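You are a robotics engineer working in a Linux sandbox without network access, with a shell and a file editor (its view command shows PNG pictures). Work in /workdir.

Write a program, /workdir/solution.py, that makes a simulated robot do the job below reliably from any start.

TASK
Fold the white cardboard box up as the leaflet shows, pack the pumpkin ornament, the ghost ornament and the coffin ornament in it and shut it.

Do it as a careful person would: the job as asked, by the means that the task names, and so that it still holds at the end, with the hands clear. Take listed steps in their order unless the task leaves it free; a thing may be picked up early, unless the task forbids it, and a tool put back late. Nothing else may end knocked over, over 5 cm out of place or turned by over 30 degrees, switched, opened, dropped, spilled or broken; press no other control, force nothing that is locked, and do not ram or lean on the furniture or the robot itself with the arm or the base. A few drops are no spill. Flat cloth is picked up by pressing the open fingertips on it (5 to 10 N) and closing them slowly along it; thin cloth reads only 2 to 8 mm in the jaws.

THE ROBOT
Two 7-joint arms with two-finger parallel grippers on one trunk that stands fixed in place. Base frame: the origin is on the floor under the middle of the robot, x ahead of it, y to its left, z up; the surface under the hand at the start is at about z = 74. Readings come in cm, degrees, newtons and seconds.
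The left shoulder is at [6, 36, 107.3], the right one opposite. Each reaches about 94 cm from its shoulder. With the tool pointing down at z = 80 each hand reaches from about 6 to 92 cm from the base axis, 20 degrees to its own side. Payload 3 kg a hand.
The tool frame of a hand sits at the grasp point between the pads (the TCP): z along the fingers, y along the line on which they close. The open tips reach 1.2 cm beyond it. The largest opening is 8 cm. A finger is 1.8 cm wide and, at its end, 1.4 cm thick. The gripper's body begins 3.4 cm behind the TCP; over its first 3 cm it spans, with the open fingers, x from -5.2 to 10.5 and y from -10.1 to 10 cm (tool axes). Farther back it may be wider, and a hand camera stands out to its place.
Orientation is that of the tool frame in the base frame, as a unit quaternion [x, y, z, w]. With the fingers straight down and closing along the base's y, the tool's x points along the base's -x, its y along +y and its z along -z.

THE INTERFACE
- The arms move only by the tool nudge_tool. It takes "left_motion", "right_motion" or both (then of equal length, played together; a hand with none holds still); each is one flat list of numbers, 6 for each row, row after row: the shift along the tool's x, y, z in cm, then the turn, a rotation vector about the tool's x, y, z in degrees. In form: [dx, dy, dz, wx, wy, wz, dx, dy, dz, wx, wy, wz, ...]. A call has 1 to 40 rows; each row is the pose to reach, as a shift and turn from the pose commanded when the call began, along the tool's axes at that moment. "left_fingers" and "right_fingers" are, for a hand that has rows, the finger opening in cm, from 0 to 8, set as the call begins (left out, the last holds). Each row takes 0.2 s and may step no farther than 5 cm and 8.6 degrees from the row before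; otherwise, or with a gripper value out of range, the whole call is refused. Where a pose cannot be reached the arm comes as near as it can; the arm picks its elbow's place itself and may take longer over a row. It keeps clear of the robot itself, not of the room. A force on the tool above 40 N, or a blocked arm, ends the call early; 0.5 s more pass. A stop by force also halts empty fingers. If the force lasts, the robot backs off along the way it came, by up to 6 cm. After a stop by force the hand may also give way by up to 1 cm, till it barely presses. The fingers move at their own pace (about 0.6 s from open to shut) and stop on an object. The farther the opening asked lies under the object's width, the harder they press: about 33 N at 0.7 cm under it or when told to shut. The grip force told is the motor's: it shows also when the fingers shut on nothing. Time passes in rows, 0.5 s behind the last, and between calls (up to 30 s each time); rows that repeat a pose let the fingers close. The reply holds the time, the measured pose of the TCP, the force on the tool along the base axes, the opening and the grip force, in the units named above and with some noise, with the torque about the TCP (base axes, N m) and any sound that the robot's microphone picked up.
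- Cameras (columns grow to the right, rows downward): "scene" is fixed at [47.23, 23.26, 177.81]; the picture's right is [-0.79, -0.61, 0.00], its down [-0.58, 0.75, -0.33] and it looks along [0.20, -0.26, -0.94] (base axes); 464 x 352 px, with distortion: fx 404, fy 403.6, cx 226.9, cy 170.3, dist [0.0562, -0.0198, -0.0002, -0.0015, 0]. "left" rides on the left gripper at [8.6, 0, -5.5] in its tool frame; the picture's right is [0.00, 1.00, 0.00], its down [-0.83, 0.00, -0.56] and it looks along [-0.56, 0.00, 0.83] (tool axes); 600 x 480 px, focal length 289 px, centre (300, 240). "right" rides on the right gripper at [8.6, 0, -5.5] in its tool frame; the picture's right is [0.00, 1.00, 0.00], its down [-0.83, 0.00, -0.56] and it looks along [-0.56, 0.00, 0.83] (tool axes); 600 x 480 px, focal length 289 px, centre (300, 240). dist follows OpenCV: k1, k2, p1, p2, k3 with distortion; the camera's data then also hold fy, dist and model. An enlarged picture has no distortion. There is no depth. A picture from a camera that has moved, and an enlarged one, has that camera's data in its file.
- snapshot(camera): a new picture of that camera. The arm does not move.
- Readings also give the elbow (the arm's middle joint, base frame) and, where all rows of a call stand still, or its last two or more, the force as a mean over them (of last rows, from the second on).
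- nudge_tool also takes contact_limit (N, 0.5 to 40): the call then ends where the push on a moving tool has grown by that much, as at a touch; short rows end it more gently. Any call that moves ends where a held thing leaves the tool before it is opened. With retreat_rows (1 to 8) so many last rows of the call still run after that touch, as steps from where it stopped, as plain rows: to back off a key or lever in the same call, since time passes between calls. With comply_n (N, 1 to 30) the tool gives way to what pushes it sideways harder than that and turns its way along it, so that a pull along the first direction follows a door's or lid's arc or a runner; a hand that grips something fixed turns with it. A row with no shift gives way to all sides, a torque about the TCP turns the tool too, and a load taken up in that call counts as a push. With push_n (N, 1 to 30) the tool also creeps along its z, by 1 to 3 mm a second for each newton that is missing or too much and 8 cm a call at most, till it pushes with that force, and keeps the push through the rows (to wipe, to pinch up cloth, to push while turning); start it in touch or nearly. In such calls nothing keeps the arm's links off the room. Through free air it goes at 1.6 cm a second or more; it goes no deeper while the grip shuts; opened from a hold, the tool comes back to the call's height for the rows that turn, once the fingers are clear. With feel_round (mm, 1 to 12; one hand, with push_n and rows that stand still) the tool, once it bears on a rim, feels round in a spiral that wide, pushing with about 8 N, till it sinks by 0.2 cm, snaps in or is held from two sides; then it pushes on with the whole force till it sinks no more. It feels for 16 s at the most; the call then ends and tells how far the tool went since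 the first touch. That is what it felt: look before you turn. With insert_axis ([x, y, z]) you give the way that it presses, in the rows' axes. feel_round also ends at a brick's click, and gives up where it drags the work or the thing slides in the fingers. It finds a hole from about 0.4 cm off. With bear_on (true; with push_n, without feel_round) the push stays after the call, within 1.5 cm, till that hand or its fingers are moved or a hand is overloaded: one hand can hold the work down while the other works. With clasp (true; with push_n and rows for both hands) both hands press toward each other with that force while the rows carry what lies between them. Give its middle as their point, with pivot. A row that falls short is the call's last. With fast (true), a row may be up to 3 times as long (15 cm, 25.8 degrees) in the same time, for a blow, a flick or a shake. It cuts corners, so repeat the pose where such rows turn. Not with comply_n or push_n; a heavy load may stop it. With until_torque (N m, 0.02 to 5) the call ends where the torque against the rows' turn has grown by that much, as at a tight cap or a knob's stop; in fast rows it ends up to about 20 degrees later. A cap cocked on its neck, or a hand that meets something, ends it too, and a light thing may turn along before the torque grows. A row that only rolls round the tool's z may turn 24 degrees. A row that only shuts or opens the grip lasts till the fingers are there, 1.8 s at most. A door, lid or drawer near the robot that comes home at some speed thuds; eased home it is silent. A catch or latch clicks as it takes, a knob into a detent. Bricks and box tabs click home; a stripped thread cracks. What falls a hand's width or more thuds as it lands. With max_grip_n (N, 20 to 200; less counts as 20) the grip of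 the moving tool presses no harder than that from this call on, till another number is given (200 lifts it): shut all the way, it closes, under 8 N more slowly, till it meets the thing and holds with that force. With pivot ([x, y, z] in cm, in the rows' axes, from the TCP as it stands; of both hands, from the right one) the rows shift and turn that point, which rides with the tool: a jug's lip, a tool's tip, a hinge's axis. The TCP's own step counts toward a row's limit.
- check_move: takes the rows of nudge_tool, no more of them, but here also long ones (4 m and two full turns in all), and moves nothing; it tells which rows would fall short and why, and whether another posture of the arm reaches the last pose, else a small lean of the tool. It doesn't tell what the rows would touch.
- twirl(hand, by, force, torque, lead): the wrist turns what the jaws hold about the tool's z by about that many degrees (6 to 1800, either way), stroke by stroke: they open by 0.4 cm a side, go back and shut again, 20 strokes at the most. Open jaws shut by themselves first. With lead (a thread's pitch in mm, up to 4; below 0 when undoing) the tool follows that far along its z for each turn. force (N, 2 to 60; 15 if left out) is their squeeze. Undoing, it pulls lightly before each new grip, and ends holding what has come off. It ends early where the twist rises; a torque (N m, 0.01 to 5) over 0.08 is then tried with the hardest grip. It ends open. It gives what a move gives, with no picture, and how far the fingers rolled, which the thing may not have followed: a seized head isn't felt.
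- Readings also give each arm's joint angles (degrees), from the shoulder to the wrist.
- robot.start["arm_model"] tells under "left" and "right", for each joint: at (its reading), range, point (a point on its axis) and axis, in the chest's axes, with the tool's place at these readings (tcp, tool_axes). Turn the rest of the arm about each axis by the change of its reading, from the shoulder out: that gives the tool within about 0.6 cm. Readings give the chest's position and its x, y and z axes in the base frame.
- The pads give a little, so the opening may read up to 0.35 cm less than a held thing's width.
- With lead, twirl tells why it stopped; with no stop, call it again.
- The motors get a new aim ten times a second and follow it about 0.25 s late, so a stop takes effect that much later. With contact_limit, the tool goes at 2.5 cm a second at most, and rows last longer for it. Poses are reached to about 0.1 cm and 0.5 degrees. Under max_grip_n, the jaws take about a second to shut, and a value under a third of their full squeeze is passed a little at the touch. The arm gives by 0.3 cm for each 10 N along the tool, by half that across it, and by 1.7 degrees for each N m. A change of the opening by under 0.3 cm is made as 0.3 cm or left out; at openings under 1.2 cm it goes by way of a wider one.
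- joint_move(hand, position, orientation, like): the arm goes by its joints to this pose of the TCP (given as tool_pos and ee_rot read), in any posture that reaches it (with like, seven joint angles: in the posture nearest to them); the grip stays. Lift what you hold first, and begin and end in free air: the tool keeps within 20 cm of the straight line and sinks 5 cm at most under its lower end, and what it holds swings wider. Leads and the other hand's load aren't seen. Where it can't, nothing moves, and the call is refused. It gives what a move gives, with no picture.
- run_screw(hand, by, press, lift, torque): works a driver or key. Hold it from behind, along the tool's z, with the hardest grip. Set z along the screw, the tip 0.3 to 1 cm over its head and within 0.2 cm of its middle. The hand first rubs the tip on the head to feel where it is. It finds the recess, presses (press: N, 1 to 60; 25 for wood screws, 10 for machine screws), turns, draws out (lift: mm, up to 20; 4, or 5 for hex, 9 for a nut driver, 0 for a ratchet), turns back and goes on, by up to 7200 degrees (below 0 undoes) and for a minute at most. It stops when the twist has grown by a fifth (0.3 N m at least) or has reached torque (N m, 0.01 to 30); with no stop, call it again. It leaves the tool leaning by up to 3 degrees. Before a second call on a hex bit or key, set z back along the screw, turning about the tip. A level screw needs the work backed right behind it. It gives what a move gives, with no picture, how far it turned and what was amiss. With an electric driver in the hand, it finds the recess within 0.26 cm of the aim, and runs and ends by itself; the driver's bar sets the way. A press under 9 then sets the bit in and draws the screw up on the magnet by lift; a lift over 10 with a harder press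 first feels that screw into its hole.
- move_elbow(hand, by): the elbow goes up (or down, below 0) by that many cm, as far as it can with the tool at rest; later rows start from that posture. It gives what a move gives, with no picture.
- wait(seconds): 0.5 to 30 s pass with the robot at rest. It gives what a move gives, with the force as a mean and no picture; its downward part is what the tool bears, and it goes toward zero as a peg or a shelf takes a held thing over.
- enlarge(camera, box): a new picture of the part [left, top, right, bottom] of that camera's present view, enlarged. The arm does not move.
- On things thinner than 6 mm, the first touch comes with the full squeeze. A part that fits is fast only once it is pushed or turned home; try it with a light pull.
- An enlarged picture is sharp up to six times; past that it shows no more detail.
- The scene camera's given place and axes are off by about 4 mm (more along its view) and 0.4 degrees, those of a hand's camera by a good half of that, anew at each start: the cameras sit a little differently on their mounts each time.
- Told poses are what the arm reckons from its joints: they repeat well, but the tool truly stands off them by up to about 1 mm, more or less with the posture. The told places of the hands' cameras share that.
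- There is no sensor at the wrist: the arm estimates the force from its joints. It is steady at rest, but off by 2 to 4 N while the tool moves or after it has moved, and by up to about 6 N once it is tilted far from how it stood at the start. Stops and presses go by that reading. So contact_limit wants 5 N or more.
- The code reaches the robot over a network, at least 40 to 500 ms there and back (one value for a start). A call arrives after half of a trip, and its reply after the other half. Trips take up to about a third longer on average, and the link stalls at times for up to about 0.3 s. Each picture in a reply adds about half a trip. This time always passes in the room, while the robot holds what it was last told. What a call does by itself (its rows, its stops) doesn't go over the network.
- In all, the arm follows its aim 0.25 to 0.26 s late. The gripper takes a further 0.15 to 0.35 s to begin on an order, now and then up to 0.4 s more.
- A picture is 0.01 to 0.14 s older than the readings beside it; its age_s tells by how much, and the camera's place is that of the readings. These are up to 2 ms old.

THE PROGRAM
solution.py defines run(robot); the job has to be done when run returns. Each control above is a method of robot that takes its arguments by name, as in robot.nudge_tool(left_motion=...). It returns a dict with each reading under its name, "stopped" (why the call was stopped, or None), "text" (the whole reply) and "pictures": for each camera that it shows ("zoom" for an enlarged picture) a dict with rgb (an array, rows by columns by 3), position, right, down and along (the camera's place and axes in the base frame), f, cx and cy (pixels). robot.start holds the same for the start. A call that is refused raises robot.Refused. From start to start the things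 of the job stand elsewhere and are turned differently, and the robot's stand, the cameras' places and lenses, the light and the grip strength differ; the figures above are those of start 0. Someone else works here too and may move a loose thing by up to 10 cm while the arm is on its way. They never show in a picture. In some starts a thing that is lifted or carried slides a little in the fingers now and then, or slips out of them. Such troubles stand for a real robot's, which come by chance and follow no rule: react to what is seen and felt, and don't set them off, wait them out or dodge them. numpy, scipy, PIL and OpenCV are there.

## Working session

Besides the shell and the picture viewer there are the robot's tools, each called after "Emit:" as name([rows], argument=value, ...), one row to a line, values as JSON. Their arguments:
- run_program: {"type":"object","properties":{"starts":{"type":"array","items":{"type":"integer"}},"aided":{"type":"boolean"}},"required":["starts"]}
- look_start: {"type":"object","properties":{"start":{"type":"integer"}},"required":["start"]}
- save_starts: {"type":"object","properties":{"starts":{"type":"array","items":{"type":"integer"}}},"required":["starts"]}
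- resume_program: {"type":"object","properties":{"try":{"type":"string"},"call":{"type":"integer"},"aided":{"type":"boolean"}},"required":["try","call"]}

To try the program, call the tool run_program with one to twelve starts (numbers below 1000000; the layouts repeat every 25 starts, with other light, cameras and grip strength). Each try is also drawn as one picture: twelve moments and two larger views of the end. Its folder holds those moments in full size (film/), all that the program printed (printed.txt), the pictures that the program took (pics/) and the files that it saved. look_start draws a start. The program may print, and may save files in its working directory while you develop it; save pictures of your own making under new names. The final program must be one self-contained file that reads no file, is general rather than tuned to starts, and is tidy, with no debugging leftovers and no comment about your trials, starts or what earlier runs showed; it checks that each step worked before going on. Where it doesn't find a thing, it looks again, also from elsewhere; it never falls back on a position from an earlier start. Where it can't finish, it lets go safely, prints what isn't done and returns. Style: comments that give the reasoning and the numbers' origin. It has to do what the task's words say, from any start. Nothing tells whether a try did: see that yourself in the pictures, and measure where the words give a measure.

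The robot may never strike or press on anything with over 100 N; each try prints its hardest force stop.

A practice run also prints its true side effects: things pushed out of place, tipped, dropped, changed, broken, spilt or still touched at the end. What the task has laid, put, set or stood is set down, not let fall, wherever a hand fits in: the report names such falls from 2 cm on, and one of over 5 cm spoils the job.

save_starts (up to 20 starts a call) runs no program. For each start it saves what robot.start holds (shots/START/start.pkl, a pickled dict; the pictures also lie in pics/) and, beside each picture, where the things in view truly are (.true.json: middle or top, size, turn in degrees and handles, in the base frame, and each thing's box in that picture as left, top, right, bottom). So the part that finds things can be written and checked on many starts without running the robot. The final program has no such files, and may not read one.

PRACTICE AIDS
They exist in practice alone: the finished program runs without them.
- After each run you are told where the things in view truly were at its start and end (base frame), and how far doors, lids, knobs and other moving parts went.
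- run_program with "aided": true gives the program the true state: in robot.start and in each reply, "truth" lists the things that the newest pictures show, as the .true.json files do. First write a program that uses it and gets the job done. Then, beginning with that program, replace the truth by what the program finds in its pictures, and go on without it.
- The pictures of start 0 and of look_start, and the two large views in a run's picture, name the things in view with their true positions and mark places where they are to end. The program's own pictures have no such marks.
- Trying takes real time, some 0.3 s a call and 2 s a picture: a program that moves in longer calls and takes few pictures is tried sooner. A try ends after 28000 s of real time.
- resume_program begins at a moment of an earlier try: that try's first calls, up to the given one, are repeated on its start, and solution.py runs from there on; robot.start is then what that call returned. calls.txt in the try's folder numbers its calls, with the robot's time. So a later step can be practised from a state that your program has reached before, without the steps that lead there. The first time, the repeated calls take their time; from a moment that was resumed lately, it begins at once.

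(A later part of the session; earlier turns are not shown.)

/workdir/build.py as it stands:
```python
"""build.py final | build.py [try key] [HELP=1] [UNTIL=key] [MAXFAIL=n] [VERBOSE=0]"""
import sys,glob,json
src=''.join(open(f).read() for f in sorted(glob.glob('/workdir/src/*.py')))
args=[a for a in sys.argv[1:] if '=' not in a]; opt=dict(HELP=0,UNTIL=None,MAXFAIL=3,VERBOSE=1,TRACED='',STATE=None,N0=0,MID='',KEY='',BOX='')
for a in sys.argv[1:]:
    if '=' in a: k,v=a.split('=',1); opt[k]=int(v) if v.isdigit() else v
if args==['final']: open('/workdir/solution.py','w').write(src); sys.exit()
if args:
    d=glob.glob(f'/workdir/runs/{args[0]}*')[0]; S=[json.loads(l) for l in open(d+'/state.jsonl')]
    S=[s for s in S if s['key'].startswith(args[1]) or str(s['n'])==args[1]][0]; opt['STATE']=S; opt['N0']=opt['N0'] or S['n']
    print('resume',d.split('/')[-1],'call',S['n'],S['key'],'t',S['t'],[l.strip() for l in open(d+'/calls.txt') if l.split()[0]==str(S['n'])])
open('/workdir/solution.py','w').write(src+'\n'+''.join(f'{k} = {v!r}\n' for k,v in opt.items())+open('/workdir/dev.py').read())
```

```bash
cd /workdir && cat src/b_vision.py
```

```text
# --------------------------------------------------------------------- vision

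FINGER_ROW = 310  # a hand's own fingers fill its camera's picture from this row down
# Shares of the box's edges that a fit finds in place. Shade and the hands hide up to a third of them.
GOOD_FIT, CLEAR_FIT = 0.55, 0.8


class Picture:
    """A hand camera's picture. blockers are (centre, radius) balls around the other arm."""

    def __init__(self, camera, data, mount=np.zeros(6), blockers=()):
        self.camera, self.data, self.mount, self.blockers = camera, data, mount, blockers
        self.rgb = np.asarray(data["rgb"], np.float32)
        # Card is far brighter than the mat in red and than the wood in blue.
        white = cv2.GaussianBlur((self.rgb[..., 0] + 2 * self.rgb[..., 2]) / 3, (0, 0), 0.7)
        self.white = white / np.percentile(white, 97)
        self.log = cv2.GaussianBlur(np.log(self.rgb + 15), (0, 0), 0.7)

    def place(self, mount=None):
        """The camera's position and axes, put right by the error of its mount."""
        mount = self.mount if mount is None else mount
        axes = np.column_stack([self.data[key] for key in ("right", "down", "along")])
        position = np.asarray(self.data["position"]) + axes @ mount[:3]
        return position, axes @ Rotation.from_rotvec(mount[3:], degrees=True).as_matrix()

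    def project(self, points, mount=None):
        position, axes = self.place(mount)
        local = (np.asarray(points) - position) @ axes
        slopes = local[..., :2] / np.maximum(local[..., 2:], 0.1)
        # Pixel centres lie at half-integers in the camera's data and at integers in the array.
        return slopes * self.data["f"] + [self.data["cx"] - 0.5, self.data["cy"] - 0.5]

    def shows(self, points):
        """Which points are inside the picture and not behind a hand or an arm."""
        pixels = self.project(points)
        seen = ((pixels > 3) & (pixels < [self.white.shape[1] - 4, FINGER_ROW])).all(axis=-1)
        eye = self.place()[0]
        rays = points - eye
        for centre, radius in self.blockers:
            share = np.clip(rays @ (centre - eye) / (rays * rays).sum(-1), 0, 1)
            seen &= np.linalg.norm(eye + rays * share[..., None] - centre, axis=-1) > radius
        return seen


class Plan:
    """A picture redrawn as seen from straight above; rows run along x and columns along y."""

    def __init__(self, picture, xs, ys, height, scale, tint=1):
        self.corner, self.scale = np.array([xs[0], ys[0]]), scale
        self.x, self.y = np.meshgrid(np.arange(*xs, 1 / scale), np.arange(*ys, 1 / scale), indexing="ij")
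        points = np.dstack([self.x, self.y, np.full_like(self.x, height)])
        self.rgb = cv2.remap(picture.rgb, np.float32(picture.project(points)), None, cv2.INTER_LINEAR) / tint
        self.seen, self.eye = picture.shows(points), picture.place()[0]


def card_tint(box, pictures):
    """The colour cast of these pictures of the flat blank, which is white."""
    points = np.array([box.at(u, v, CARD) for u in range(-6, 7, 2) for v in range(-6, 27, 2)])
    colour = np.median(np.concatenate([
        picture.rgb[tuple(np.int32(picture.project(points)[picture.shows(points)]).T[::-1])]
        for picture in pictures]), axis=0)
    return colour / colour.mean()


def shadow(box, eye, corner, scale, shape, panels=PANELS):
    """Mask of the table that those panels of the box hide from the eye."""
    mask = np.zeros(shape, np.uint8)
    for points in map(box.corners().get, panels):
        flat = points + (points - eye) * ((points[:, 2:] - TABLE) / (eye[2] - points[:, 2:]))
        cv2.fillConvexPoly(mask, np.int32((flat[:, 1::-1] - corner[::-1]) * scale * 16), 1, shift=4)
    return mask


def search_box(pictures, last=None, creases=()):
    """Rough pose of the box: where it is brightest against its surround.

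    Without a last pose it looks for the flat blank all over the mat. The panels on the creases
    named may stand at any angle, so they count neither way.
    """
    scale, half = 2, 38  # px per cm, and cm from the base's middle that hold the whole blank
    plans, whites = [Plan(picture, (20, 115), (-50, 70), TABLE, scale) for picture in pictures], []
    for plan in plans:
        red, green, blue = cv2.split(plan.rgb)
        greenness = np.where(plan.seen & (green > blue), green / (red + 10), 0)
        mat = greenness > np.percentile(greenness[plan.seen], 90)
        white = ramp(blue / np.median(blue[mat]), 1, 2)  # card is more than twice as blue as the mat
        whites.append(np.float32(np.where(plan.seen, white, 0.5)))
    x, y = plans[0].x, plans[0].y
    start, reach, swing = (last, 14, 42) if last else (Box(x.mean(), y.mean(), 0), np.inf, 180)
    matches = []
    for yaw in start.yaw + np.arange(-swing, swing + 1, 3):
        box = start.moved(start.x, start.y, yaw)
        score = np.where(np.hypot(x - start.x, y - start.y) > reach, -np.inf, 0)
        for plan, white in zip(plans, whites):
            frame = plan.eye, start.origin[:2] - half, scale, (2 * half * scale + 1,) * 2
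            inside = shadow(box, *frame, apart_from(creases))
            covered = shadow(box, *frame) | shadow(box.folded(dict.fromkeys(creases, 0)), *frame)
            ring = cv2.dilate(inside, np.ones((7, 7), np.uint8)) & (1 - covered)
            score += cv2.filter2D(white, -1, np.float32(inside / inside.sum() - ring / ring.sum()))
        cell = np.unravel_index(score.argmax(), score.shape)
        matches.append((score[cell], x[cell], y[cell], yaw))
    # Turned end for end the blank covers much the same ground, so its edges decide.
    best = max(matches)
    rival = max(match for match in matches if abs(wrapped(match[3] - best[3])) > 20)
    return best_fit(fit_box(start.moved(*match[1:]), pictures, apart_from(creases), reach=1.5)
                    for match in (best, rival))


def free_strip(pictures, box):
    """The y range in which the mat is bare, or under the blank, all across the working depth."""
    scale, free = 4, False
    for picture in pictures:
        plan = Plan(picture, (54, 76), (-50, 60), TABLE, scale, card_tint(box, [picture]))
        under = shadow(box, plan.eye, plan.corner, scale, plan.x.shape)
        red, green, blue = cv2.split(cv2.GaussianBlur(plan.rgb, (0, 0), 0.7))
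        mat = plan.seen & (green > 1.2 * red) & (green > blue)  # green/red is about 1.43 on it and 0.8 on wood
        free = free | mat | (cv2.dilate(under, np.ones((7, 7), np.uint8)) > 0)
    # Crumbs and the mat's grid lines are under 1 cm across.
    free = ~ndimage.binary_opening(~free, np.ones((scale, scale)))
    labels, _ = ndimage.label(free.all(axis=0))
    ys = plan.y[0][labels == np.bincount(labels[labels > 0]).argmax()]
    return ys[0], ys[-1]


def rim_samples():
    """Points every half cm round each panel, with the outward direction and whether the edge is cut."""
    names, points, outward = [], [], []
    for name, (*_, outline) in PANELS.items():
        for a, b in zip(outline, np.roll(outline, -1, axis=0)):
            count = int(np.linalg.norm(b - a) / 0.5)
            for share in np.linspace(0, 1, count + 1)[1:-1]:
                names.append(name)
                points.append([*(a + (b - a) * share), 0])
                outward.append(np.cross(unit([*(b - a), 0]), UP))
    points, outward = np.array(points), np.array(outward)
    joined = [within(panel[3], points + 0.05 * outward) for panel in PANELS.values()]
    # The folded wall's top, lit from above between two shaded faces, shows like a cut strip.
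    top = np.array(names) == "wall top"
    points[top] += outward[top] * CARD / 2
    return np.array(names), points, outward, ~np.any(joined, axis=0) | top


RIM_NAME, RIM_POINT, RIM_OUTWARD, RIM_CUT = rim_samples()
RIM_PANEL = np.array([list(PANELS).index(name) for name in RIM_NAME])


def placed(frames, panel, points):
    """Points of the flat blank, each on the panel with that index, in the base frame."""
    matrices, offsets = (np.array(part) for part in zip(*(frames[name] for name in PANELS)))
    return np.einsum("nij,nj->ni", matrices[panel], points) + offsets[panel]


def first_hit(frames, eye, points):
    """How far beyond each point its ray from the eye first meets card; negative if before it."""
    nearest = np.full(len(points), np.inf)
    for name, (matrix, offset) in frames.items():
        start, rays = (eye - offset) @ matrix, (points - eye) @ matrix
        for face in (0, CARD):
            share = (face - start[2]) / np.where(np.abs(rays[:, 2]) < 1e-6, 1e-6, rays[:, 2])
            hit = (share > 0) & within(PANELS[name][3], start + rays * share[:, None])
            nearest = np.where(hit, np.minimum(nearest, share), nearest)
    return (nearest - 1) * np.linalg.norm(points - eye, axis=1)


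def edge_axes(picture, rim, along):
    """Pixels of points on an edge, and the directions across and along the edge there."""
    pixels = picture.project(rim)
    tangent = picture.project(along) - pixels
    tangent /= np.linalg.norm(tangent, axis=1, keepdims=True) + 1e-9
    return pixels, tangent[:, ::-1] * [1, -1], tangent


def cross_sections(pixels, normal, tangent, offsets):
    """Spots at those offsets across each edge. Three side by side even out the pattern of the flutes."""
    return (pixels[:, None, None] + normal[:, None, None] * offsets[:, None, None]
            + tangent[:, None, None] * np.array([-1.5, 0, 1.5])[:, None])


class Edges:
    """The places in a picture at which a white face of the box should give way to something darker.

    That is so at each cut edge, whose flutes are dark, and at a crease with the table behind it.
    """

    def __init__(self, box, picture, panels=PANELS):
        frames, eye = box.frames(), picture.place()[0]
        pick = np.isin(RIM_NAME, list(panels))
        panel, local, outward = RIM_PANEL[pick], RIM_POINT[pick].copy(), RIM_OUTWARD[pick]
        rim = placed(frames, panel, local)
        facing = ((placed(frames, panel, local + UP) - rim) * (eye - rim)).sum(1)
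        local[:, 2] = CARD * (facing > 0)
        rim, along, inner, outer = (placed(frames, panel, local + shift) for shift in (
            0, 0.1 * np.cross(UP, outward), -0.6 * outward, 0.55 * outward))
        pixels, normal, tangent = edge_axes(picture, rim, along)
        width = ((pixels - picture.project(inner)) * normal).sum(1)
        normal *= np.sign(width)[:, None]
        beyond = first_hit(frames, eye, outer)
        use = (picture.shows(rim) & (np.abs(width) > 0.8)       # not seen edge-on
               & (first_hit(frames, eye, rim) > -0.3) & (first_hit(frames, eye, inner) > -0.3)
               & np.where(RIM_CUT[pick], beyond > 0.5, np.isinf(beyond)))  # no slit to a neighbour
        self.picture, self.panel, self.local = picture, panel[use], local[use]
        self.pixels, self.normal, self.tangent = pixels[use], normal[use], tangent[use]

    def drops(self, offsets):
        """The fall in whiteness per px at these offsets along each normal."""
        def profile(shift):
            spots = cross_sections(self.pixels, self.normal, self.tangent, offsets + shift)
            return ndimage.map_coordinates(self.picture.white, [spots[..., 1], spots[..., 0]],
                                           order=1, mode="nearest").mean(-1)
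        return profile(-0.5) - profile(0.5)

    def find(self, reach):
        """Look for each edge within reach px; sets found (px) and weight (0 where there is none)."""
        offsets = np.arange(-reach, reach + 0.1, 0.25)
        drops = np.maximum(self.drops(offsets), 0)
        peak = (drops * (1 - 0.4 * np.abs(offsets) / reach)).argmax(axis=1)
        near = drops ** 2 * (np.abs(offsets - offsets[peak, None]) < 1.3) + 1e-12
        self.found = self.pixels + self.normal * (near @ offsets / near.sum(1))[:, None]
        # Card against the mat falls by about 0.2 a px, grain and print by under 0.02.
        self.weight = np.clip((drops[np.arange(len(peak)), peak] - 0.02) / 0.06, 0, 1)

    def misses(self, frames, mount):
        pixels = self.picture.project(placed(frames, self.panel, self.local), mount)
        return ((self.found - pixels) * self.normal).sum(1)


def fit_box(box, pictures, panels=PANELS, calibrate=False, reach=0.9):
    """Fit the box's pose and its bent creases to those panels' edges, first sought within reach cm.

    With calibrate, the errors of the cameras' mounts are fitted too and left in the pictures.
    Gives the box and the share of its edges that were found in place, 0 if they don't fix the pose.
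    """
    creases = [name for name in panels if box.angles.get(name) and not (box.locked and name in TRAY)]
    cameras = sorted({picture.camera for picture in pictures}) if calibrate else []
    # Pose, swelling of bright areas by blur (px), creases, mounts: first guess and how far it may be off.
    guess = np.array([box.x, box.y, box.yaw, 0] + [box.angles.get(name, 0) for name in creases]
                     + [0] * 6 * len(cameras), float)
    spread = np.array([5, 5, 10, 0.3] + [5] * len(creases) + [0.25] * 6 * len(cameras))

    def unpack(values):
        mounts = dict(zip(cameras, values[4 + len(creases):].reshape(-1, 6)))
        return box.moved(*values[:3]).folded(dict(zip(creases, values[4:]))), mounts

    def misses(values):
        trial, mounts = unpack(values)
        frames = trial.frames()
        return np.concatenate([edges.misses(frames, mounts.get(edges.picture.camera))
                               for edges in views]) - values[3]

    values = guess.copy()
    for stage in (1, 0.5, 0.25, 0):
        trial, mounts = unpack(values)
        views, widest = [], 0
        for picture in pictures:
            picture.mount = mounts.get(picture.camera, picture.mount)
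            views.append(Edges(trial, picture, panels))
            distance = np.linalg.norm(picture.place()[0] - box.origin)
            pixels = max(2.5, stage * reach * picture.data["f"] / distance)
            views[-1].find(pixels)
            widest = max(widest, pixels)
        weight = np.concatenate([edges.weight for edges in views])
        if weight.sum() < 20:
            return box, 0.0
        for scale in (widest / 2, widest / 5):  # px; misses beyond this count less and less
            trust = np.sqrt(weight / (1 + (misses(values) / scale) ** 2) ** 2)
            result = least_squares(lambda x: np.r_[trust * misses(x), (x - guess) / spread], values,
                                   method="lm", max_nfev=8 * len(values))
            values = result.x
    trial, mounts = unpack(values)
    for picture in pictures:
        picture.mount = mounts.get(picture.camera, picture.mount)
    doubt = np.sqrt(np.diag(np.linalg.inv(result.jac.T @ result.jac)))
    share = np.mean((weight > 0.15) & (np.abs(misses(values)) < 1.5))
    return trial, share if doubt[:2].max() < 0.3 else 0.0


def best_fit(fits):
    return max(fits, key=lambda fit: fit[1])[0]


def locate(box, pictures, panels=PANELS):
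    """The fit from that pose or, unless it is clearly right, the best from eight poses round it."""
    best, share = fit_box(box, pictures, panels)
    for angle in range(0, 360, 45):
        if share > CLEAR_FIT:
            break
        other = fit_box(box.moved(box.x + 1.5 * cosd(angle), box.y + 1.5 * sind(angle), box.yaw), pictures, panels)
        if other[1] > share + 0.05:
            best, share = other
    return best, share


def edge_support(box, pictures, name):
    """How well the edges of one panel, and of those on it, show where the box has them.

    A face may be in shade or seen edge-on, so any sharp change of colour counts as an edge.
    """
    family, frames = hanging_on([name]), box.frames()
    sharp = RIM_CUT & ((RIM_NAME != "wall top") | (box.angles.get("wall top", 0) > 45))
    for child in family[1:]:
        _, point, (x, y), _ = PANELS[child]
        if box.angles.get(child, 0) > 45:
            sharp |= (RIM_NAME == child) & (np.abs((RIM_POINT[:, :2] - point) @ [y, -x]) < 0.01)
    pick = sharp & np.isin(RIM_NAME, family)
    rim, along = (placed(frames, RIM_PANEL[pick], RIM_POINT[pick] + UP * CARD / 2 + shift)
                  for shift in (0, 0.1 * np.cross(UP, RIM_OUTWARD[pick])))
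    total = 0
    for picture in pictures:
        spots = cross_sections(*edge_axes(picture, rim, along), np.arange(-3, 4))
        profile = cv2.remap(picture.log, np.float32(spots.reshape(len(rim), -1, 2)), None, cv2.INTER_LINEAR)
        change = np.abs(np.diff(profile.reshape(*spots.shape[:3], 3).mean(2), axis=1)).max(axis=(1, 2))
        seen = picture.shows(rim) & (first_hit(frames, picture.place()[0], rim) > -0.5)
        # Grain and flutes change by under 4 % a px, edges by 20. A missing edge speaks against the box.
        total += ((ramp(change, 0.04, 0.2) - 0.3) * seen).sum()
    return total


def scan_crease(box, pictures, name):
    """The box with one crease at the angle that shows best; as it is, if that shows half as well."""
    shapes = [box] + [box.folded(shape) for shape in FRONT_SHAPES.values() if name == "front wall"]
    trials = [shape.folded({name: angle}) for shape in shapes for angle in range(0, 100, 3)]  # none stays bent further
    supports = [edge_support(trial, pictures, name) for trial in trials]
    enough = max(supports) - abs(max(supports)) / 2 - 1
    return box if edge_support(box, pictures, name) > enough else trials[np.argmax(supports)]


def refit(box, pictures, creases):
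    """Like locate, but those creases may stand at any angle."""
    if creases:
        rough, share = locate(box, pictures, apart_from(creases))
        box = rough if share > GOOD_FIT else box
    for crease in creases:
        box = scan_crease(box, pictures, crease)
    return locate(box, pictures)


# Outline, marks on the face and the best grip's place along the length, from rectified close-ups.
Ornament = namedtuple("Ornament", "outline marks grip width")
ORNAMENTS = {
    "ghost": Ornament(both_halves([(2.07, -2.55), (1.85, 0.9), (1.5, 1.9), (0.6, 2.6)]),
                      [(-0.53, 1.0), (0.53, 1.0), (0, -0.25)], 0.0, 4.1),
    "coffin": Ornament(both_halves([(1.07, -2.7), (1.88, 1.0), (1.05, 2.7)]),
                       [(-0.75, 0.5), (0, 0.5), (0.7, 0.6)], 0.5, 3.8),
    "pumpkin": Ornament(both_halves([(1.15, -2.45), (2.1, -1.7), (2.55, -0.6), (2.35, 0.4), (1.6, 1.2),
                                     (0.45, 1.55), (0.3, 2.3)]),
                        [(-0.75, 0.2), (0.75, 0.2), (-0.7, -1.2), (0.7, -1.2)], -0.5, 5.1),
}
ORNAMENT_TOP = TABLE + 2.3  # 1.8 thick; halfway between lying on the mat and on the 0.9 board


def likeness(name, plan):
    """0 to 1 for each spot: how much it has that ornament's colour. Ratios don't mind the light."""
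    red, green, blue = cv2.split(plan.rgb + 1)
    if name == "coffin":  # blue/green is about 1.8 and red/green 1.6
        return np.float32(ramp(blue / green, 1.2, 1.45) * ramp(red / green, 1.1, 1.3) * plan.seen)
    if name == "pumpkin":  # green/red is about 0.5, and over 0.7 on wood
        like, light = ramp(green / red, 0.68, 0.58) * ramp(blue / green, 0.9, 0.7), red
    else:  # both ratios are about 1; blue/red is under 0.7 on wood, green/red 1.4 on the mat and 0.6 on the coffin
        like = ramp(blue / red, 0.7, 0.82) * ramp(green / red, 1.3, 1.18) * ramp(green / red, 0.72, 0.82)
        light = blue
    # Their marks and shaded sides have much the same hue, but are far darker than the face.
    brightest = ndimage.maximum_filter(light * (like > 0.5), int(1.5 * plan.scale)) + 1
    return np.float32(like * ramp(light / brightest, 0.6, 0.85) * plan.seen)


Patch = namedtuple("Patch", "middle across width mask")


def find_patch(name, plan, box, near):
    """The nearest patch of that ornament's colour and size, whichever way up it is; None if there is none."""
    like = ndimage.binary_fill_holes(likeness(name, plan) > 0.5)
    labels, count = ndimage.label(ndimage.binary_opening(like, np.ones((plan.scale // 2,) * 2)))
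    patches = []
    for label in range(1, count + 1):
        mask = labels == label
        centre, sides, angle = cv2.minAreaRect(np.float32(np.c_[plan.x[mask], plan.y[mask]]))
        middle, angle = np.r_[centre, ORNAMENT_TOP], angle + 90 * (sides[0] > sides[1])
        on_card = np.isfinite(first_hit(box.frames(), plan.eye, middle[None]))[0]
        if min(sides) > 1 and 3 < max(sides) < 8 and not (on_card and name == "ghost"):  # it is as white as card
            patches.append(Patch(middle, np.array([cosd(angle), sind(angle), 0]), min(sides), mask))
    return min(patches, key=lambda patch: np.linalg.norm(patch.middle - near), default=None)


def match_ornament(name, plan, patch=None):
    """Best (score, middle, direction of its head); given a patch, by its outline alone.

    The score is 0.65 to 0.9 where colour, outline and face agree, and under 0.4 for the colour alone.
    """
    ornament, half = ORNAMENTS[name], int(4 * plan.scale)
    like, face = (np.float32(patch.mask), 0) if patch else (likeness(name, plan), 0.5)
    best = (-np.inf,)
    for angle in range(0, 360, 4):
        head, across = np.array([cosd(angle), sind(angle)]), np.array([sind(angle), -cosd(angle)])

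        def pixels(points):  # in sixteenths, column first
            return np.int32((np.array(points) @ [across, head] * plan.scale + half)[:, ::-1] * 16)

        body, marks = np.zeros((2, 2 * half + 1, 2 * half + 1), np.uint8)
        cv2.fillPoly(body, [pixels(ornament.outline)], 1, shift=4)
        for mark in pixels(ornament.marks):
            cv2.circle(marks, tuple(map(int, mark)), int(0.2 * plan.scale * 16), 1, -1, shift=4)
        ring = cv2.dilate(body, np.ones((plan.scale + 1,) * 2, np.uint8)) - body
        body -= marks
        score = cv2.filter2D(like, -1, np.float32(body / body.sum() - face * marks / marks.sum()
                                                  - ring / ring.sum() / 2), borderType=cv2.BORDER_CONSTANT)
        # A thing that is cut off by the picture's edge would seem to have an outline there.
        score[ndimage.minimum_filter(plan.seen, 6 * plan.scale, mode="constant") == 0] = 0
        cell = np.unravel_index(score.argmax(), score.shape)
        if score[cell] > best[0]:
            best = score[cell], np.array([plan.x[cell], plan.y[cell], ORNAMENT_TOP]), np.r_[head, 0]
    return best
```

```bash
cd /workdir && python3 build.py && tail -c 300 solution.py | head -3 && grep -n "^STATE\|^MAXFAIL\|^HELP" solution.py
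```

```text
       A = true_angles(JOB, T); b = Box(*T['box']['centre'][:2], T['box']['yaw'])
        o = f' box({b.x:.0f},{b.y:.0f},{b.yaw:.0f}) ' + ' '.join(f'{nm(n)}={A.get(n, -1):.0f}' for n in ('front wall', 'back wall', 'lid', 'flap', 'far wing', 'near wing'))
    print(f'end [{spy.n}] t{spy.t:.0f}' + o)
1796:HELP = 0
1798:MAXFAIL = 3
1801:STATE = None
```

Emit:
run_program(starts=[283,292,290,338,345,347,325,326,327,328,329,330], aided=true)

```text
start 283: the program ran to its end; ended at 1337 s after 629 calls; force stops 0; side effects: none; picture: runs/087_start283/film.png
truly, at the start (base frame, cm): white cardboard box middle [66.5, 21.2, 74.1], turned 166.0 degrees; pumpkin ornament middle [57.8, -22.3, 75.8], turned -79.0 degrees; white cardboard box inside top [66.5, 21.1, 74.3], turned 166.0 degrees; ghost ornament middle [66.2, -20.7, 75.8], turned -79.0 degrees; coffin ornament middle [74.9, -19.1, 75.8], turned -79.0 degrees; white cardboard box right side middle [56.7, 23.6, 74.1], turned to -0.0 degrees (shut 90.0, open 0.0); white cardboard box back wall middle [64.0, 10.9, 74.1], turned to -0.0 degrees (shut 90.0, open 0.0); white cardboard box front wall middle [69.0, 31.6, 74.1], turned to -0.0 degrees (shut 90.0, open 0.0); white cardboard box right back ear middle [54.2, 13.3, 74.1], turned to 0.0 degrees (shut 90.0, open 0.0); ornament board middle [66.2, -20.7, 74.4], turned -79.0 degrees; white cardboard box right front ear middle [59.2, 34.0, 74.1], turned to -0.0 degrees (shut 90.0, open 0.0); white cardboard box lid flap middle [59.4, -8.3, 74.1], turned to 0.0 degrees (shut 90.0, open 0.0); white cardboard box left side middle [76.3, 18.9, 74.1], turned to -0.0 degrees (shut 90.0, open 0.0); white cardboard box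 wall top middle [69.6, 34.3, 74.1], turned to -0.0 degrees (shut 90.0, open 0.0); white cardboard box inner wall middle [70.3, 36.9, 74.1], turned to 0.0 degrees (shut 90.0, open 0.0); white cardboard box left back ear middle [73.8, 8.6, 74.1], turned to 0.0 degrees (shut 90.0, open 0.0)
truly, at the end (base frame, cm): white cardboard box middle [58.8, 18.2, 74.1], turned -180.0 degrees; pumpkin ornament middle [61.8, 16.4, 75.2], turned -88.0 degrees; white cardboard box inside top [58.8, 18.0, 74.3], turned -180.0 degrees; ghost ornament middle [55.5, 15.7, 75.2], turned -90.0 degrees; coffin ornament middle [56.8, 21.1, 75.2], turned -2.0 degrees; white cardboard box wall top middle [58.8, 26.0, 79.0], turned to 91.2 degrees (shut 90.0, open 0.0); white cardboard box front wall middle [58.8, 26.4, 76.6], turned to 89.5 degrees (shut 90.0, open 0.0); white cardboard box inner wall middle [58.8, 25.7, 76.6], turned to 89.4 degrees (shut 90.0, open 0.0); white cardboard box right side middle [51.1, 18.2, 76.6], turned to 89.5 degrees (shut 90.0, open 0.0); white cardboard box right lid wing middle [51.8, 17.7, 76.9], turned to 95.6 degrees (shut 90.0, open 0.0); white cardboard box lid middle [58.8, 17.5, 78.8], turned to 94.3 degrees (shut 90.0, open 0.0); folded orange t-shirt middle [70.6, 54.6, 77.1], turned -89.0 degrees; white cardboard box right back ear middle [53.9, 10.3, 76.6], turned to 89.4 degrees (shut 90.0, open 0.0); white cardboard box left lid wing middle [65.8, 17.7, 76.9], turned to 93.9 degrees (shut 90.0, open 0.0); ornament board middle [66.2, -20.7, 74.4], turned -79.0 degrees; white cardboard box left side middle [66.4, 18.2, 76.6], turned to 89.5 degrees (shut 90.0, open 0.0)
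truly, parts that move: white cardboard box right side turns from 90 (shut) to 0 (open) degrees: -0 at the start, -0 to 144.7 on the way, 89.5 at the end; white cardboard box back wall turns from 90 (shut) to 0 (open) degrees: -0 at the start, -1.7 to 90.5 on the way, 87.6 at the end; white cardboard box front wall turns from 90 (shut) to 0 (open) degrees: -0 at the start, -0 to 90.6 on the way, 89.5 at the end; white cardboard box right back ear turns from 90 (shut) to 0 (open) degrees: 0 at the start, -19.2 to 156.6 on the way, 89.4 at the end; white cardboard box right front ear turns from 90 (shut) to 0 (open) degrees: -0 at the start, -18.9 to 160.1 on the way, 89.6 at the end; white cardboard box lid flap turns from 90 (shut) to 0 (open) degrees: 0 at the start, 0 to 109.9 on the way, 83.9 at the end; white cardboard box left side turns from 90 (shut) to 0 (open) degrees: -0 at the start, -0 to 142.1 on the way, 89.5 at the end; white cardboard box wall top turns from 90 (shut) to 0 (open) degrees: -0 at the start, -0 to 91.2 on the way, 91.2 at the end

start 292: the program ran to its end; ended at 1410 s after 726 calls; force stops 0; side effects: none; picture: runs/087_start292/film.png
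truly, at the start (base frame, cm): white cardboard box middle [64.8, 13.9, 74.1], turned -149.0 degrees; pumpkin ornament middle [78.5, -32.6, 75.8], turned 77.0 degrees; white cardboard box inside top [64.9, 13.7, 74.3], turned -149.0 degrees; ghost ornament middle [70.1, -30.7, 75.8], turned 77.0 degrees; coffin ornament middle [61.6, -28.7, 75.8], turned 77.0 degrees; ornament board middle [70.1, -30.7, 74.4], turned 77.0 degrees; white cardboard box front wall middle [59.2, 22.9, 74.1], turned to -0.0 degrees (shut 90.0, open 0.0); white cardboard box right lid wing middle [68.0, -8.8, 74.1], turned to 0.0 degrees (shut 90.0, open 0.0); white cardboard box wall top middle [57.8, 25.3, 74.1], turned to -0.0 degrees (shut 90.0, open 0.0); white cardboard box left front ear middle [67.8, 28.3, 74.1], turned to -0.0 degrees (shut 90.0, open 0.0); white cardboard box left side middle [73.4, 19.2, 74.1], turned to -0.0 degrees (shut 90.0, open 0.0); white cardboard box inner wall middle [56.3, 27.7, 74.1], turned to 0.0 degrees (shut 90.0, open 0.0); white cardboard box right front ear middle [50.5, 17.8, 74.1], turned to -0.0 degrees (shut 90.0, open 0.0); white cardboard box right side middle [56.1, 8.6, 74.1], turned to -0.0 degrees (shut 90.0, open 0.0); white cardboard box right back ear middle [61.7, -0.4, 74.1], turned to 0.0 degrees (shut 90.0, open 0.0); pumpkin lid middle [78.6, -46.5, 77.7], turned -90.0 degrees
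truly, at the end (base frame, cm): white cardboard box middle [63.7, 9.2, 74.1], turned -179.0 degrees; pumpkin ornament middle [66.8, 7.3, 75.2], turned 94.0 degrees; white cardboard box inside top [63.7, 9.1, 74.3], turned -179.0 degrees; ghost ornament middle [60.8, 6.7, 75.2], turned 91.0 degrees; coffin ornament middle [61.8, 11.9, 75.2], turned 180.0 degrees; folded orange t-shirt middle [70.6, 44.6, 77.1], turned -89.0 degrees; white cardboard box wall top middle [63.6, 17.1, 79.1], turned to 89.3 degrees (shut 90.0, open 0.0); folded orange t-shirt middle [71.6, 45.0, 75.0], turned -91.0 degrees; white cardboard box front wall middle [63.5, 17.4, 76.6], turned to 89.5 degrees (shut 90.0, open 0.0); ornament board middle [70.2, -30.7, 74.4], turned 77.0 degrees; white cardboard box inner wall middle [63.6, 16.8, 76.6], turned to 91.2 degrees (shut 90.0, open 0.0); white cardboard box right side middle [56.0, 9.1, 76.6], turned to 89.6 degrees (shut 90.0, open 0.0); white cardboard box right lid wing middle [56.6, 8.7, 76.9], turned to 95.3 degrees (shut 90.0, open 0.0)
truly, parts that move: white cardboard box front wall turns from 90 (shut) to 0 (open) degrees: -0 at the start, -0.1 to 90.5 on the way, 89.5 at the end; white cardboard box right lid wing turns from 90 (shut) to 0 (open) degrees: 0 at the start, 0 to 162.8 on the way, 95.3 at the end; white cardboard box wall top turns from 90 (shut) to 0 (open) degrees: -0 at the start, -0 to 89.3 on the way, 89.3 at the end; white cardboard box left front ear turns from 90 (shut) to 0 (open) degrees: -0 at the start, -10.9 to 156.3 on the way, 89.6 at the end; white cardboard box left side turns from 90 (shut) to 0 (open) degrees: -0 at the start, -0 to 141.5 on the way, 89.6 at the end; white cardboard box inner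 wall turns from 90 (shut) to 0 (open) degrees: 0 at the start, 0 to 110.9 on the way, 91.2 at the end; white cardboard box right front ear turns from 90 (shut) to 0 (open) degrees: -0 at the start, -18.2 to 158.9 on the way, 89.6 at the end; white cardboard box right side turns from 90 (shut) to 0 (open) degrees: -0 at the start, -0 to 144.5 on the way, 89.6 at the end

start 290: the program ran to its end; ended at 1247 s after 636 calls; force stops 0; side effects: none; picture: runs/087_start290/film.png
truly, at the start (base frame, cm): white cardboard box middle [65.0, 12.5, 74.1], turned 157.0 degrees; pumpkin ornament middle [60.4, -24.2, 75.8], turned -86.0 degrees; white cardboard box inside top [64.9, 12.4, 74.3], turned 157.0 degrees; ghost ornament middle [69.0, -23.6, 75.8], turned -86.0 degrees; coffin ornament middle [77.8, -23.0, 75.8], turned -86.0 degrees; white cardboard box lid flap middle [52.9, -15.3, 74.1], turned to 0.0 degrees (shut 90.0, open 0.0); white cardboard box right side middle [55.7, 16.6, 74.1], turned to -0.0 degrees (shut 90.0, open 0.0); white cardboard box right front ear middle [60.0, 26.4, 74.1], turned to -0.0 degrees (shut 90.0, open 0.0); white cardboard box right back ear middle [51.5, 6.9, 74.1], turned to 0.0 degrees (shut 90.0, open 0.0); ornament board middle [69.0, -23.6, 74.4], turned -86.0 degrees; white cardboard box lid middle [56.7, -6.5, 74.1], turned to -0.0 degrees (shut 90.0, open 0.0); white cardboard box front wall middle [69.2, 22.3, 74.1], turned to -0.0 degrees (shut 90.0, open 0.0); white cardboard box back wall middle [60.7, 2.8, 74.1], turned to -0.0 degrees (shut 90.0, open 0.0); white cardboard box right lid wing middle [48.2, -3.2, 74.1], turned to 0.0 degrees (shut 90.0, open 0.0); white cardboard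 box left lid wing middle [64.9, -10.4, 74.1], turned to 0.0 degrees (shut 90.0, open 0.0); white cardboard box wall top middle [70.3, 24.8, 74.1], turned to -0.0 degrees (shut 90.0, open 0.0)
truly, at the end (base frame, cm): white cardboard box middle [62.5, 14.0, 74.1], turned -180.0 degrees; pumpkin ornament middle [65.5, 12.0, 75.2], turned -93.0 degrees; white cardboard box inside top [62.5, 13.8, 74.3], turned -180.0 degrees; ghost ornament middle [59.3, 11.5, 75.2], turned -90.0 degrees; coffin ornament middle [60.8, 16.6, 75.2], turned 0.0 degrees; white cardboard box wall top middle [62.5, 21.8, 79.1], turned to 90.4 degrees (shut 90.0, open 0.0); white cardboard box front wall middle [62.5, 22.1, 76.6], turned to 89.5 degrees (shut 90.0, open 0.0); white cardboard box inner wall middle [62.5, 21.5, 76.6], turned to 90.2 degrees (shut 90.0, open 0.0); white cardboard box right side middle [54.8, 14.0, 76.6], turned to 89.6 degrees (shut 90.0, open 0.0); white cardboard box right lid wing middle [55.5, 13.5, 76.9], turned to 95.1 degrees (shut 90.0, open 0.0); white cardboard box lid middle [62.5, 13.3, 78.8], turned to 94.6 degrees (shut 90.0, open 0.0); ornament board middle [69.0, -23.6, 74.4], turned -86.0 degrees
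truly, parts that move: white cardboard box lid flap turns from 90 (shut) to 0 (open) degrees: 0 at the start, 0 to 109.9 on the way, 83.6 at the end; white cardboard box right side turns from 90 (shut) to 0 (open) degrees: -0 at the start, -0 to 143.9 on the way, 89.6 at the end; white cardboard box right front ear turns from 90 (shut) to 0 (open) degrees: -0 at the start, -16.9 to 159.5 on the way, 89.6 at the end; white cardboard box right back ear turns from 90 (shut) to 0 (open) degrees: 0 at the start, -17.2 to 157.8 on the way, 89.4 at the end; white cardboard box lid turns from 90 (shut) to 0 (open) degrees: -0 at the start, -3.4 to 94.6 on the way, 94.6 at the end; white cardboard box front wall turns from 90 (shut) to 0 (open) degrees: -0 at the start, -0 to 90.6 on the way, 89.5 at the end; white cardboard box back wall turns from 90 (shut) to 0 (open) degrees: -0 at the start, -1.7 to 90.5 on the way, 87.6 at the end; white cardboard box right lid wing turns from 90 (shut) to 0 (open) degrees: 0 at the start, 0 to 163.1 on the way, 95.1 at the end

start 338: the program ran to its end; ended at 1198 s after 618 calls; force stops 0; side effects: none; picture: runs/087_start338/film.png
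truly, at the start (base frame, cm): white cardboard box middle [71.7, 7.2, 74.1], turned 0.0 degrees; pumpkin ornament middle [60.6, -19.1, 75.8], turned -83.0 degrees; white cardboard box inside top [71.7, 7.4, 74.3], turned 0.0 degrees; ghost ornament middle [69.2, -18.1, 75.8], turned -83.0 degrees; coffin ornament middle [77.9, -17.0, 75.8], turned -83.0 degrees; white cardboard box left back ear middle [61.5, 17.7, 74.1], turned to 0.0 degrees (shut 90.0, open 0.0); white cardboard box left lid wing middle [62.4, 28.2, 74.1], turned to 0.0 degrees (shut 90.0, open 0.0); white cardboard box lid middle [71.5, 27.9, 74.1], turned to 0.0 degrees (shut 90.0, open 0.0); white cardboard box back wall middle [71.6, 17.8, 74.1], turned to -0.0 degrees (shut 90.0, open 0.0); white cardboard box left side middle [61.6, 7.1, 74.1], turned to -0.0 degrees (shut 90.0, open 0.0); white cardboard box lid flap middle [71.4, 37.6, 74.1], turned to 0.0 degrees (shut 90.0, open 0.0); ornament board middle [69.2, -18.1, 74.4], turned -83.0 degrees; white cardboard box right lid wing middle [80.6, 28.3, 74.1], turned to 0.0 degrees (shut 90.0, open 0.0); white cardboard box right back ear middle [81.7, 17.9, 74.1], turned to 0.0 degrees (shut 90.0, open 0.0); white cardboard box left front ear middle [61.7, -3.6, 74.1], turned to -0.0 degrees (shut 90.0, open 0.0); white cardboard box inner wall middle [71.8, -9.0, 74.1], turned to 0.0 degrees (shut 90.0, open 0.0)
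truly, at the end (base frame, cm): white cardboard box middle [63.8, 0.6, 74.1], turned 0.0 degrees; white cardboard box inside top [63.8, 0.8, 74.3], turned 0.0 degrees; folded orange t-shirt middle [70.6, 54.5, 77.1], turned -89.0 degrees; folded orange t-shirt middle [71.6, 54.9, 75.0], turned -91.0 degrees
truly, parts that move: white cardboard box left back ear turns from 90 (shut) to 0 (open) degrees: 0 at the start, -13.3 to 158.4 on the way, 89.5 at the end; white cardboard box left lid wing turns from 90 (shut) to 0 (open) degrees: 0 at the start, 0 to 162.2 on the way, 93.3 at the end; white cardboard box lid turns from 90 (shut) to 0 (open) degrees: 0 at the start, -3.3 to 94.3 on the way, 94.3 at the end; white cardboard box back wall turns from 90 (shut) to 0 (open) degrees: -0 at the start, -0.5 to 90.5 on the way, 87.6 at the end; white cardboard box left side turns from 90 (shut) to 0 (open) degrees: -0 at the start, -0 to 142.5 on the way, 89.5 at the end; white cardboard box lid flap turns from 90 (shut) to 0 (open) degrees: 0 at the start, 0 to 112.3 on the way, 83.9 at the end; white cardboard box right lid wing turns from 90 (shut) to 0 (open) degrees: 0 at the start, 0 to 164 on the way, 94.3 at the end; white cardboard box right back ear turns from 90 (shut) to 0 (open) degrees: 0 at the start, -11.8 to 157.6 on the way, 89.4 at the end

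start 345: the program ran to its end; ended at 1254 s after 623 calls; force stops 0; side effects: none; picture: runs/087_start345/film.png
truly, at the start (base frame, cm): white cardboard box middle [68.1, 6.0, 74.1], turned 43.0 degrees; pumpkin ornament middle [78.6, -20.7, 75.8], turned 91.0 degrees; white cardboard box inside top [68.0, 6.2, 74.3], turned 43.0 degrees; ghost ornament middle [70.0, -20.9, 75.8], turned 91.0 degrees; coffin ornament middle [61.2, -21.0, 75.8], turned 91.0 degrees; white cardboard box right back ear middle [68.2, 20.7, 74.1], turned to 0.0 degrees (shut 90.0, open 0.0); white cardboard box right lid wing middle [60.3, 27.6, 74.1], turned to 0.0 degrees (shut 90.0, open 0.0); white cardboard box back wall middle [60.8, 13.8, 74.1], turned to -0.0 degrees (shut 90.0, open 0.0); white cardboard box lid middle [53.9, 21.1, 74.1], turned to -0.0 degrees (shut 90.0, open 0.0); white cardboard box right side middle [75.5, 13.0, 74.1], turned to -0.0 degrees (shut 90.0, open 0.0); white cardboard box lid flap middle [47.3, 28.2, 74.1], turned to -0.0 degrees (shut 90.0, open 0.0); white cardboard box left lid wing middle [47.1, 15.2, 74.1], turned to 0.0 degrees (shut 90.0, open 0.0); white cardboard box left back ear middle [53.5, 6.8, 74.1], turned to 0.0 degrees (shut 90.0, open 0.0); white cardboard box left side middle [60.7, -0.9, 74.1], turned to 0.0 degrees (shut 90.0, open 0.0); ornament board middle [70.0, -20.9, 74.4], turned 91.0 degrees; white cardboard box right front ear middle [82.8, 5.1, 74.1], turned to -0.0 degrees (shut 90.0, open 0.0)
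truly, at the end (base frame, cm): white cardboard box inside top [63.8, -3.0, 74.3], turned 0.0 degrees; folded orange t-shirt middle [70.6, 54.5, 77.1], turned -89.0 degrees; folded orange t-shirt middle [71.6, 54.9, 75.0], turned -91.0 degrees
truly, parts that move: white cardboard box right back ear turns from 90 (shut) to 0 (open) degrees: 0 at the start, -11.2 to 156.6 on the way, 89.4 at the end; white cardboard box right lid wing turns from 90 (shut) to 0 (open) degrees: 0 at the start, 0 to 161.9 on the way, 94.1 at the end; white cardboard box back wall turns from 90 (shut) to 0 (open) degrees: -0 at the start, -0.5 to 90.5 on the way, 87.5 at the end; white cardboard box lid turns from 90 (shut) to 0 (open) degrees: -0 at the start, -3.4 to 94 on the way, 94 at the end; white cardboard box right side turns from 90 (shut) to 0 (open) degrees: -0 at the start, -0 to 141.5 on the way, 89.5 at the end; white cardboard box lid flap turns from 90 (shut) to 0 (open) degrees: -0 at the start, -0 to 109.2 on the way, 84.2 at the end; white cardboard box left lid wing turns from 90 (shut) to 0 (open) degrees: 0 at the start, 0 to 159 on the way, 92.5 at the end; white cardboard box left back ear turns from 90 (shut) to 0 (open) degrees: 0 at the start, -9.9 to 160.2 on the way, 89.5 at the end

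start 347: the program ran to its end; ended at 1447 s after 620 calls; force stops 0; side effects: none; picture: runs/087_start347/film.png
truly, at the start (base frame, cm): white cardboard box middle [71.0, 11.6, 74.1], turned 18.0 degrees; pumpkin ornament middle [64.0, -24.3, 75.8], turned -68.0 degrees; white cardboard box inside top [70.9, 11.8, 74.3], turned 18.0 degrees; ghost ornament middle [72.0, -21.2, 75.8], turned -68.0 degrees; coffin ornament middle [80.2, -18.0, 75.8], turned -68.0 degrees; white cardboard box left lid wing middle [55.7, 28.7, 74.1], turned to 0.0 degrees (shut 90.0, open 0.0); white cardboard box left back ear middle [58.0, 18.4, 74.1], turned to 0.0 degrees (shut 90.0, open 0.0); white cardboard box lid middle [64.4, 31.3, 74.1], turned to 0.0 degrees (shut 90.0, open 0.0); white cardboard box back wall middle [67.6, 21.7, 74.1], turned to -0.0 degrees (shut 90.0, open 0.0); white cardboard box left side middle [61.4, 8.4, 74.1], turned to -0.0 degrees (shut 90.0, open 0.0); white cardboard box lid flap middle [61.4, 40.4, 74.1], turned to 0.0 degrees (shut 90.0, open 0.0); ornament board middle [72.0, -21.2, 74.4], turned -68.0 degrees; pumpkin lid middle [78.6, -36.5, 77.7], turned -90.0 degrees; white cardboard box right lid wing middle [72.9, 34.4, 74.1], turned to 0.0 degrees (shut 90.0, open 0.0); white cardboard box right back ear middle [77.2, 24.8, 74.1], turned to 0.0 degrees (shut 90.0, open 0.0); white cardboard box left front ear middle [64.8, -1.8, 74.1], turned to -0.0 degrees (shut 90.0, open 0.0)
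truly, at the end (base frame, cm): white cardboard box middle [64.0, -2.9, 74.1], turned 0.0 degrees; white cardboard box inside top [64.0, -2.8, 74.3], turned 0.0 degrees; folded orange t-shirt middle [70.6, 54.5, 77.1], turned -89.0 degrees; folded orange t-shirt middle [71.6, 54.9, 75.0], turned -91.0 degrees
truly, parts that move: white cardboard box left lid wing turns from 90 (shut) to 0 (open) degrees: 0 at the start, 0 to 161.8 on the way, 95.5 at the end; white cardboard box left back ear turns from 90 (shut) to 0 (open) degrees: 0 at the start, -12.7 to 157.8 on the way, 89.7 at the end; white cardboard box lid turns from 90 (shut) to 0 (open) degrees: 0 at the start, -3.4 to 94.3 on the way, 94.3 at the end; white cardboard box back wall turns from 90 (shut) to 0 (open) degrees: -0 at the start, -0.8 to 90.6 on the way, 87.6 at the end; white cardboard box left side turns from 90 (shut) to 0 (open) degrees: -0 at the start, -0 to 142.2 on the way, 89.6 at the end; white cardboard box lid flap turns from 90 (shut) to 0 (open) degrees: 0 at the start, 0 to 111.8 on the way, 83.9 at the end; white cardboard box right lid wing turns from 90 (shut) to 0 (open) degrees: 0 at the start, 0 to 162.6 on the way, 95.8 at the end; white cardboard box right back ear turns from 90 (shut) to 0 (open) degrees: 0 at the start, -10.1 to 159.2 on the way, 90.4 at the end

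start 325: the program ran to its end; ended at 1396 s after 749 calls; force stops 1, the hardest at 40 N; side effects: none; picture: runs/087_start325/film.png
truly, at the start (base frame, cm): white cardboard box middle [75.0, 21.7, 74.1], turned 157.0 degrees; pumpkin ornament middle [61.0, -20.5, 75.8], turned -94.0 degrees; white cardboard box inside top [74.9, 21.6, 74.3], turned 157.0 degrees; ghost ornament middle [69.5, -21.1, 75.8], turned -94.0 degrees; coffin ornament middle [78.3, -21.7, 75.8], turned -94.0 degrees; white cardboard box right back ear middle [61.5, 16.0, 74.1], turned to 0.0 degrees (shut 90.0, open 0.0); white cardboard box right lid wing middle [58.3, 6.0, 74.1], turned to 0.0 degrees (shut 90.0, open 0.0); white cardboard box right side middle [65.7, 25.7, 74.1], turned to -0.0 degrees (shut 90.0, open 0.0); ornament board middle [69.5, -21.1, 74.4], turned -94.0 degrees; white cardboard box back wall middle [70.8, 12.0, 74.1], turned to -0.0 degrees (shut 90.0, open 0.0); white cardboard box lid flap middle [63.0, -6.2, 74.1], turned to 0.0 degrees (shut 90.0, open 0.0); white cardboard box lid middle [66.8, 2.7, 74.1], turned to 0.0 degrees (shut 90.0, open 0.0); pumpkin lid middle [78.6, -36.5, 77.7], turned -90.0 degrees; white cardboard box right front ear middle [70.0, 35.6, 74.1], turned to -0.0 degrees (shut 90.0, open 0.0); white cardboard box left back ear middle [80.1, 8.0, 74.1], turned to 0.0 degrees (shut 90.0, open 0.0); white cardboard box left lid wing middle [75.0, -1.2, 74.1], turned to 0.0 degrees (shut 90.0, open 0.0)
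truly, at the end (base frame, cm): white cardboard box middle [59.8, 17.1, 74.1], turned -180.0 degrees; pumpkin ornament middle [63.0, 15.1, 75.2], turned -93.0 degrees; white cardboard box inside top [59.8, 16.9, 74.3], turned -180.0 degrees; ghost ornament middle [56.5, 14.8, 75.2], turned -91.0 degrees; coffin ornament middle [58.0, 20.1, 75.2], turned 1.0 degrees; white cardboard box wall top middle [59.8, 25.0, 79.1], turned to 89.9 degrees (shut 90.0, open 0.0); white cardboard box front wall middle [59.8, 25.3, 76.6], turned to 89.5 degrees (shut 90.0, open 0.0); white cardboard box inner wall middle [59.8, 24.6, 76.6], turned to 90.6 degrees (shut 90.0, open 0.0); white cardboard box right side middle [52.1, 17.1, 76.6], turned to 89.6 degrees (shut 90.0, open 0.0); white cardboard box right lid wing middle [52.7, 16.6, 76.9], turned to 94.4 degrees (shut 90.0, open 0.0); white cardboard box lid middle [59.8, 16.4, 78.8], turned to 94.5 degrees (shut 90.0, open 0.0); folded orange t-shirt middle [70.6, 54.6, 77.1], turned -89.0 degrees; white cardboard box right back ear middle [54.9, 9.3, 76.6], turned to 89.4 degrees (shut 90.0, open 0.0); folded orange t-shirt middle [71.6, 55.0, 75.0], turned -91.0 degrees; white cardboard box left lid wing middle [66.9, 16.7, 76.9], turned to 94.1 degrees (shut 90.0, open 0.0); white cardboard box left side middle [67.5, 17.1, 76.6], turned to 89.6 degrees (shut 90.0, open 0.0)
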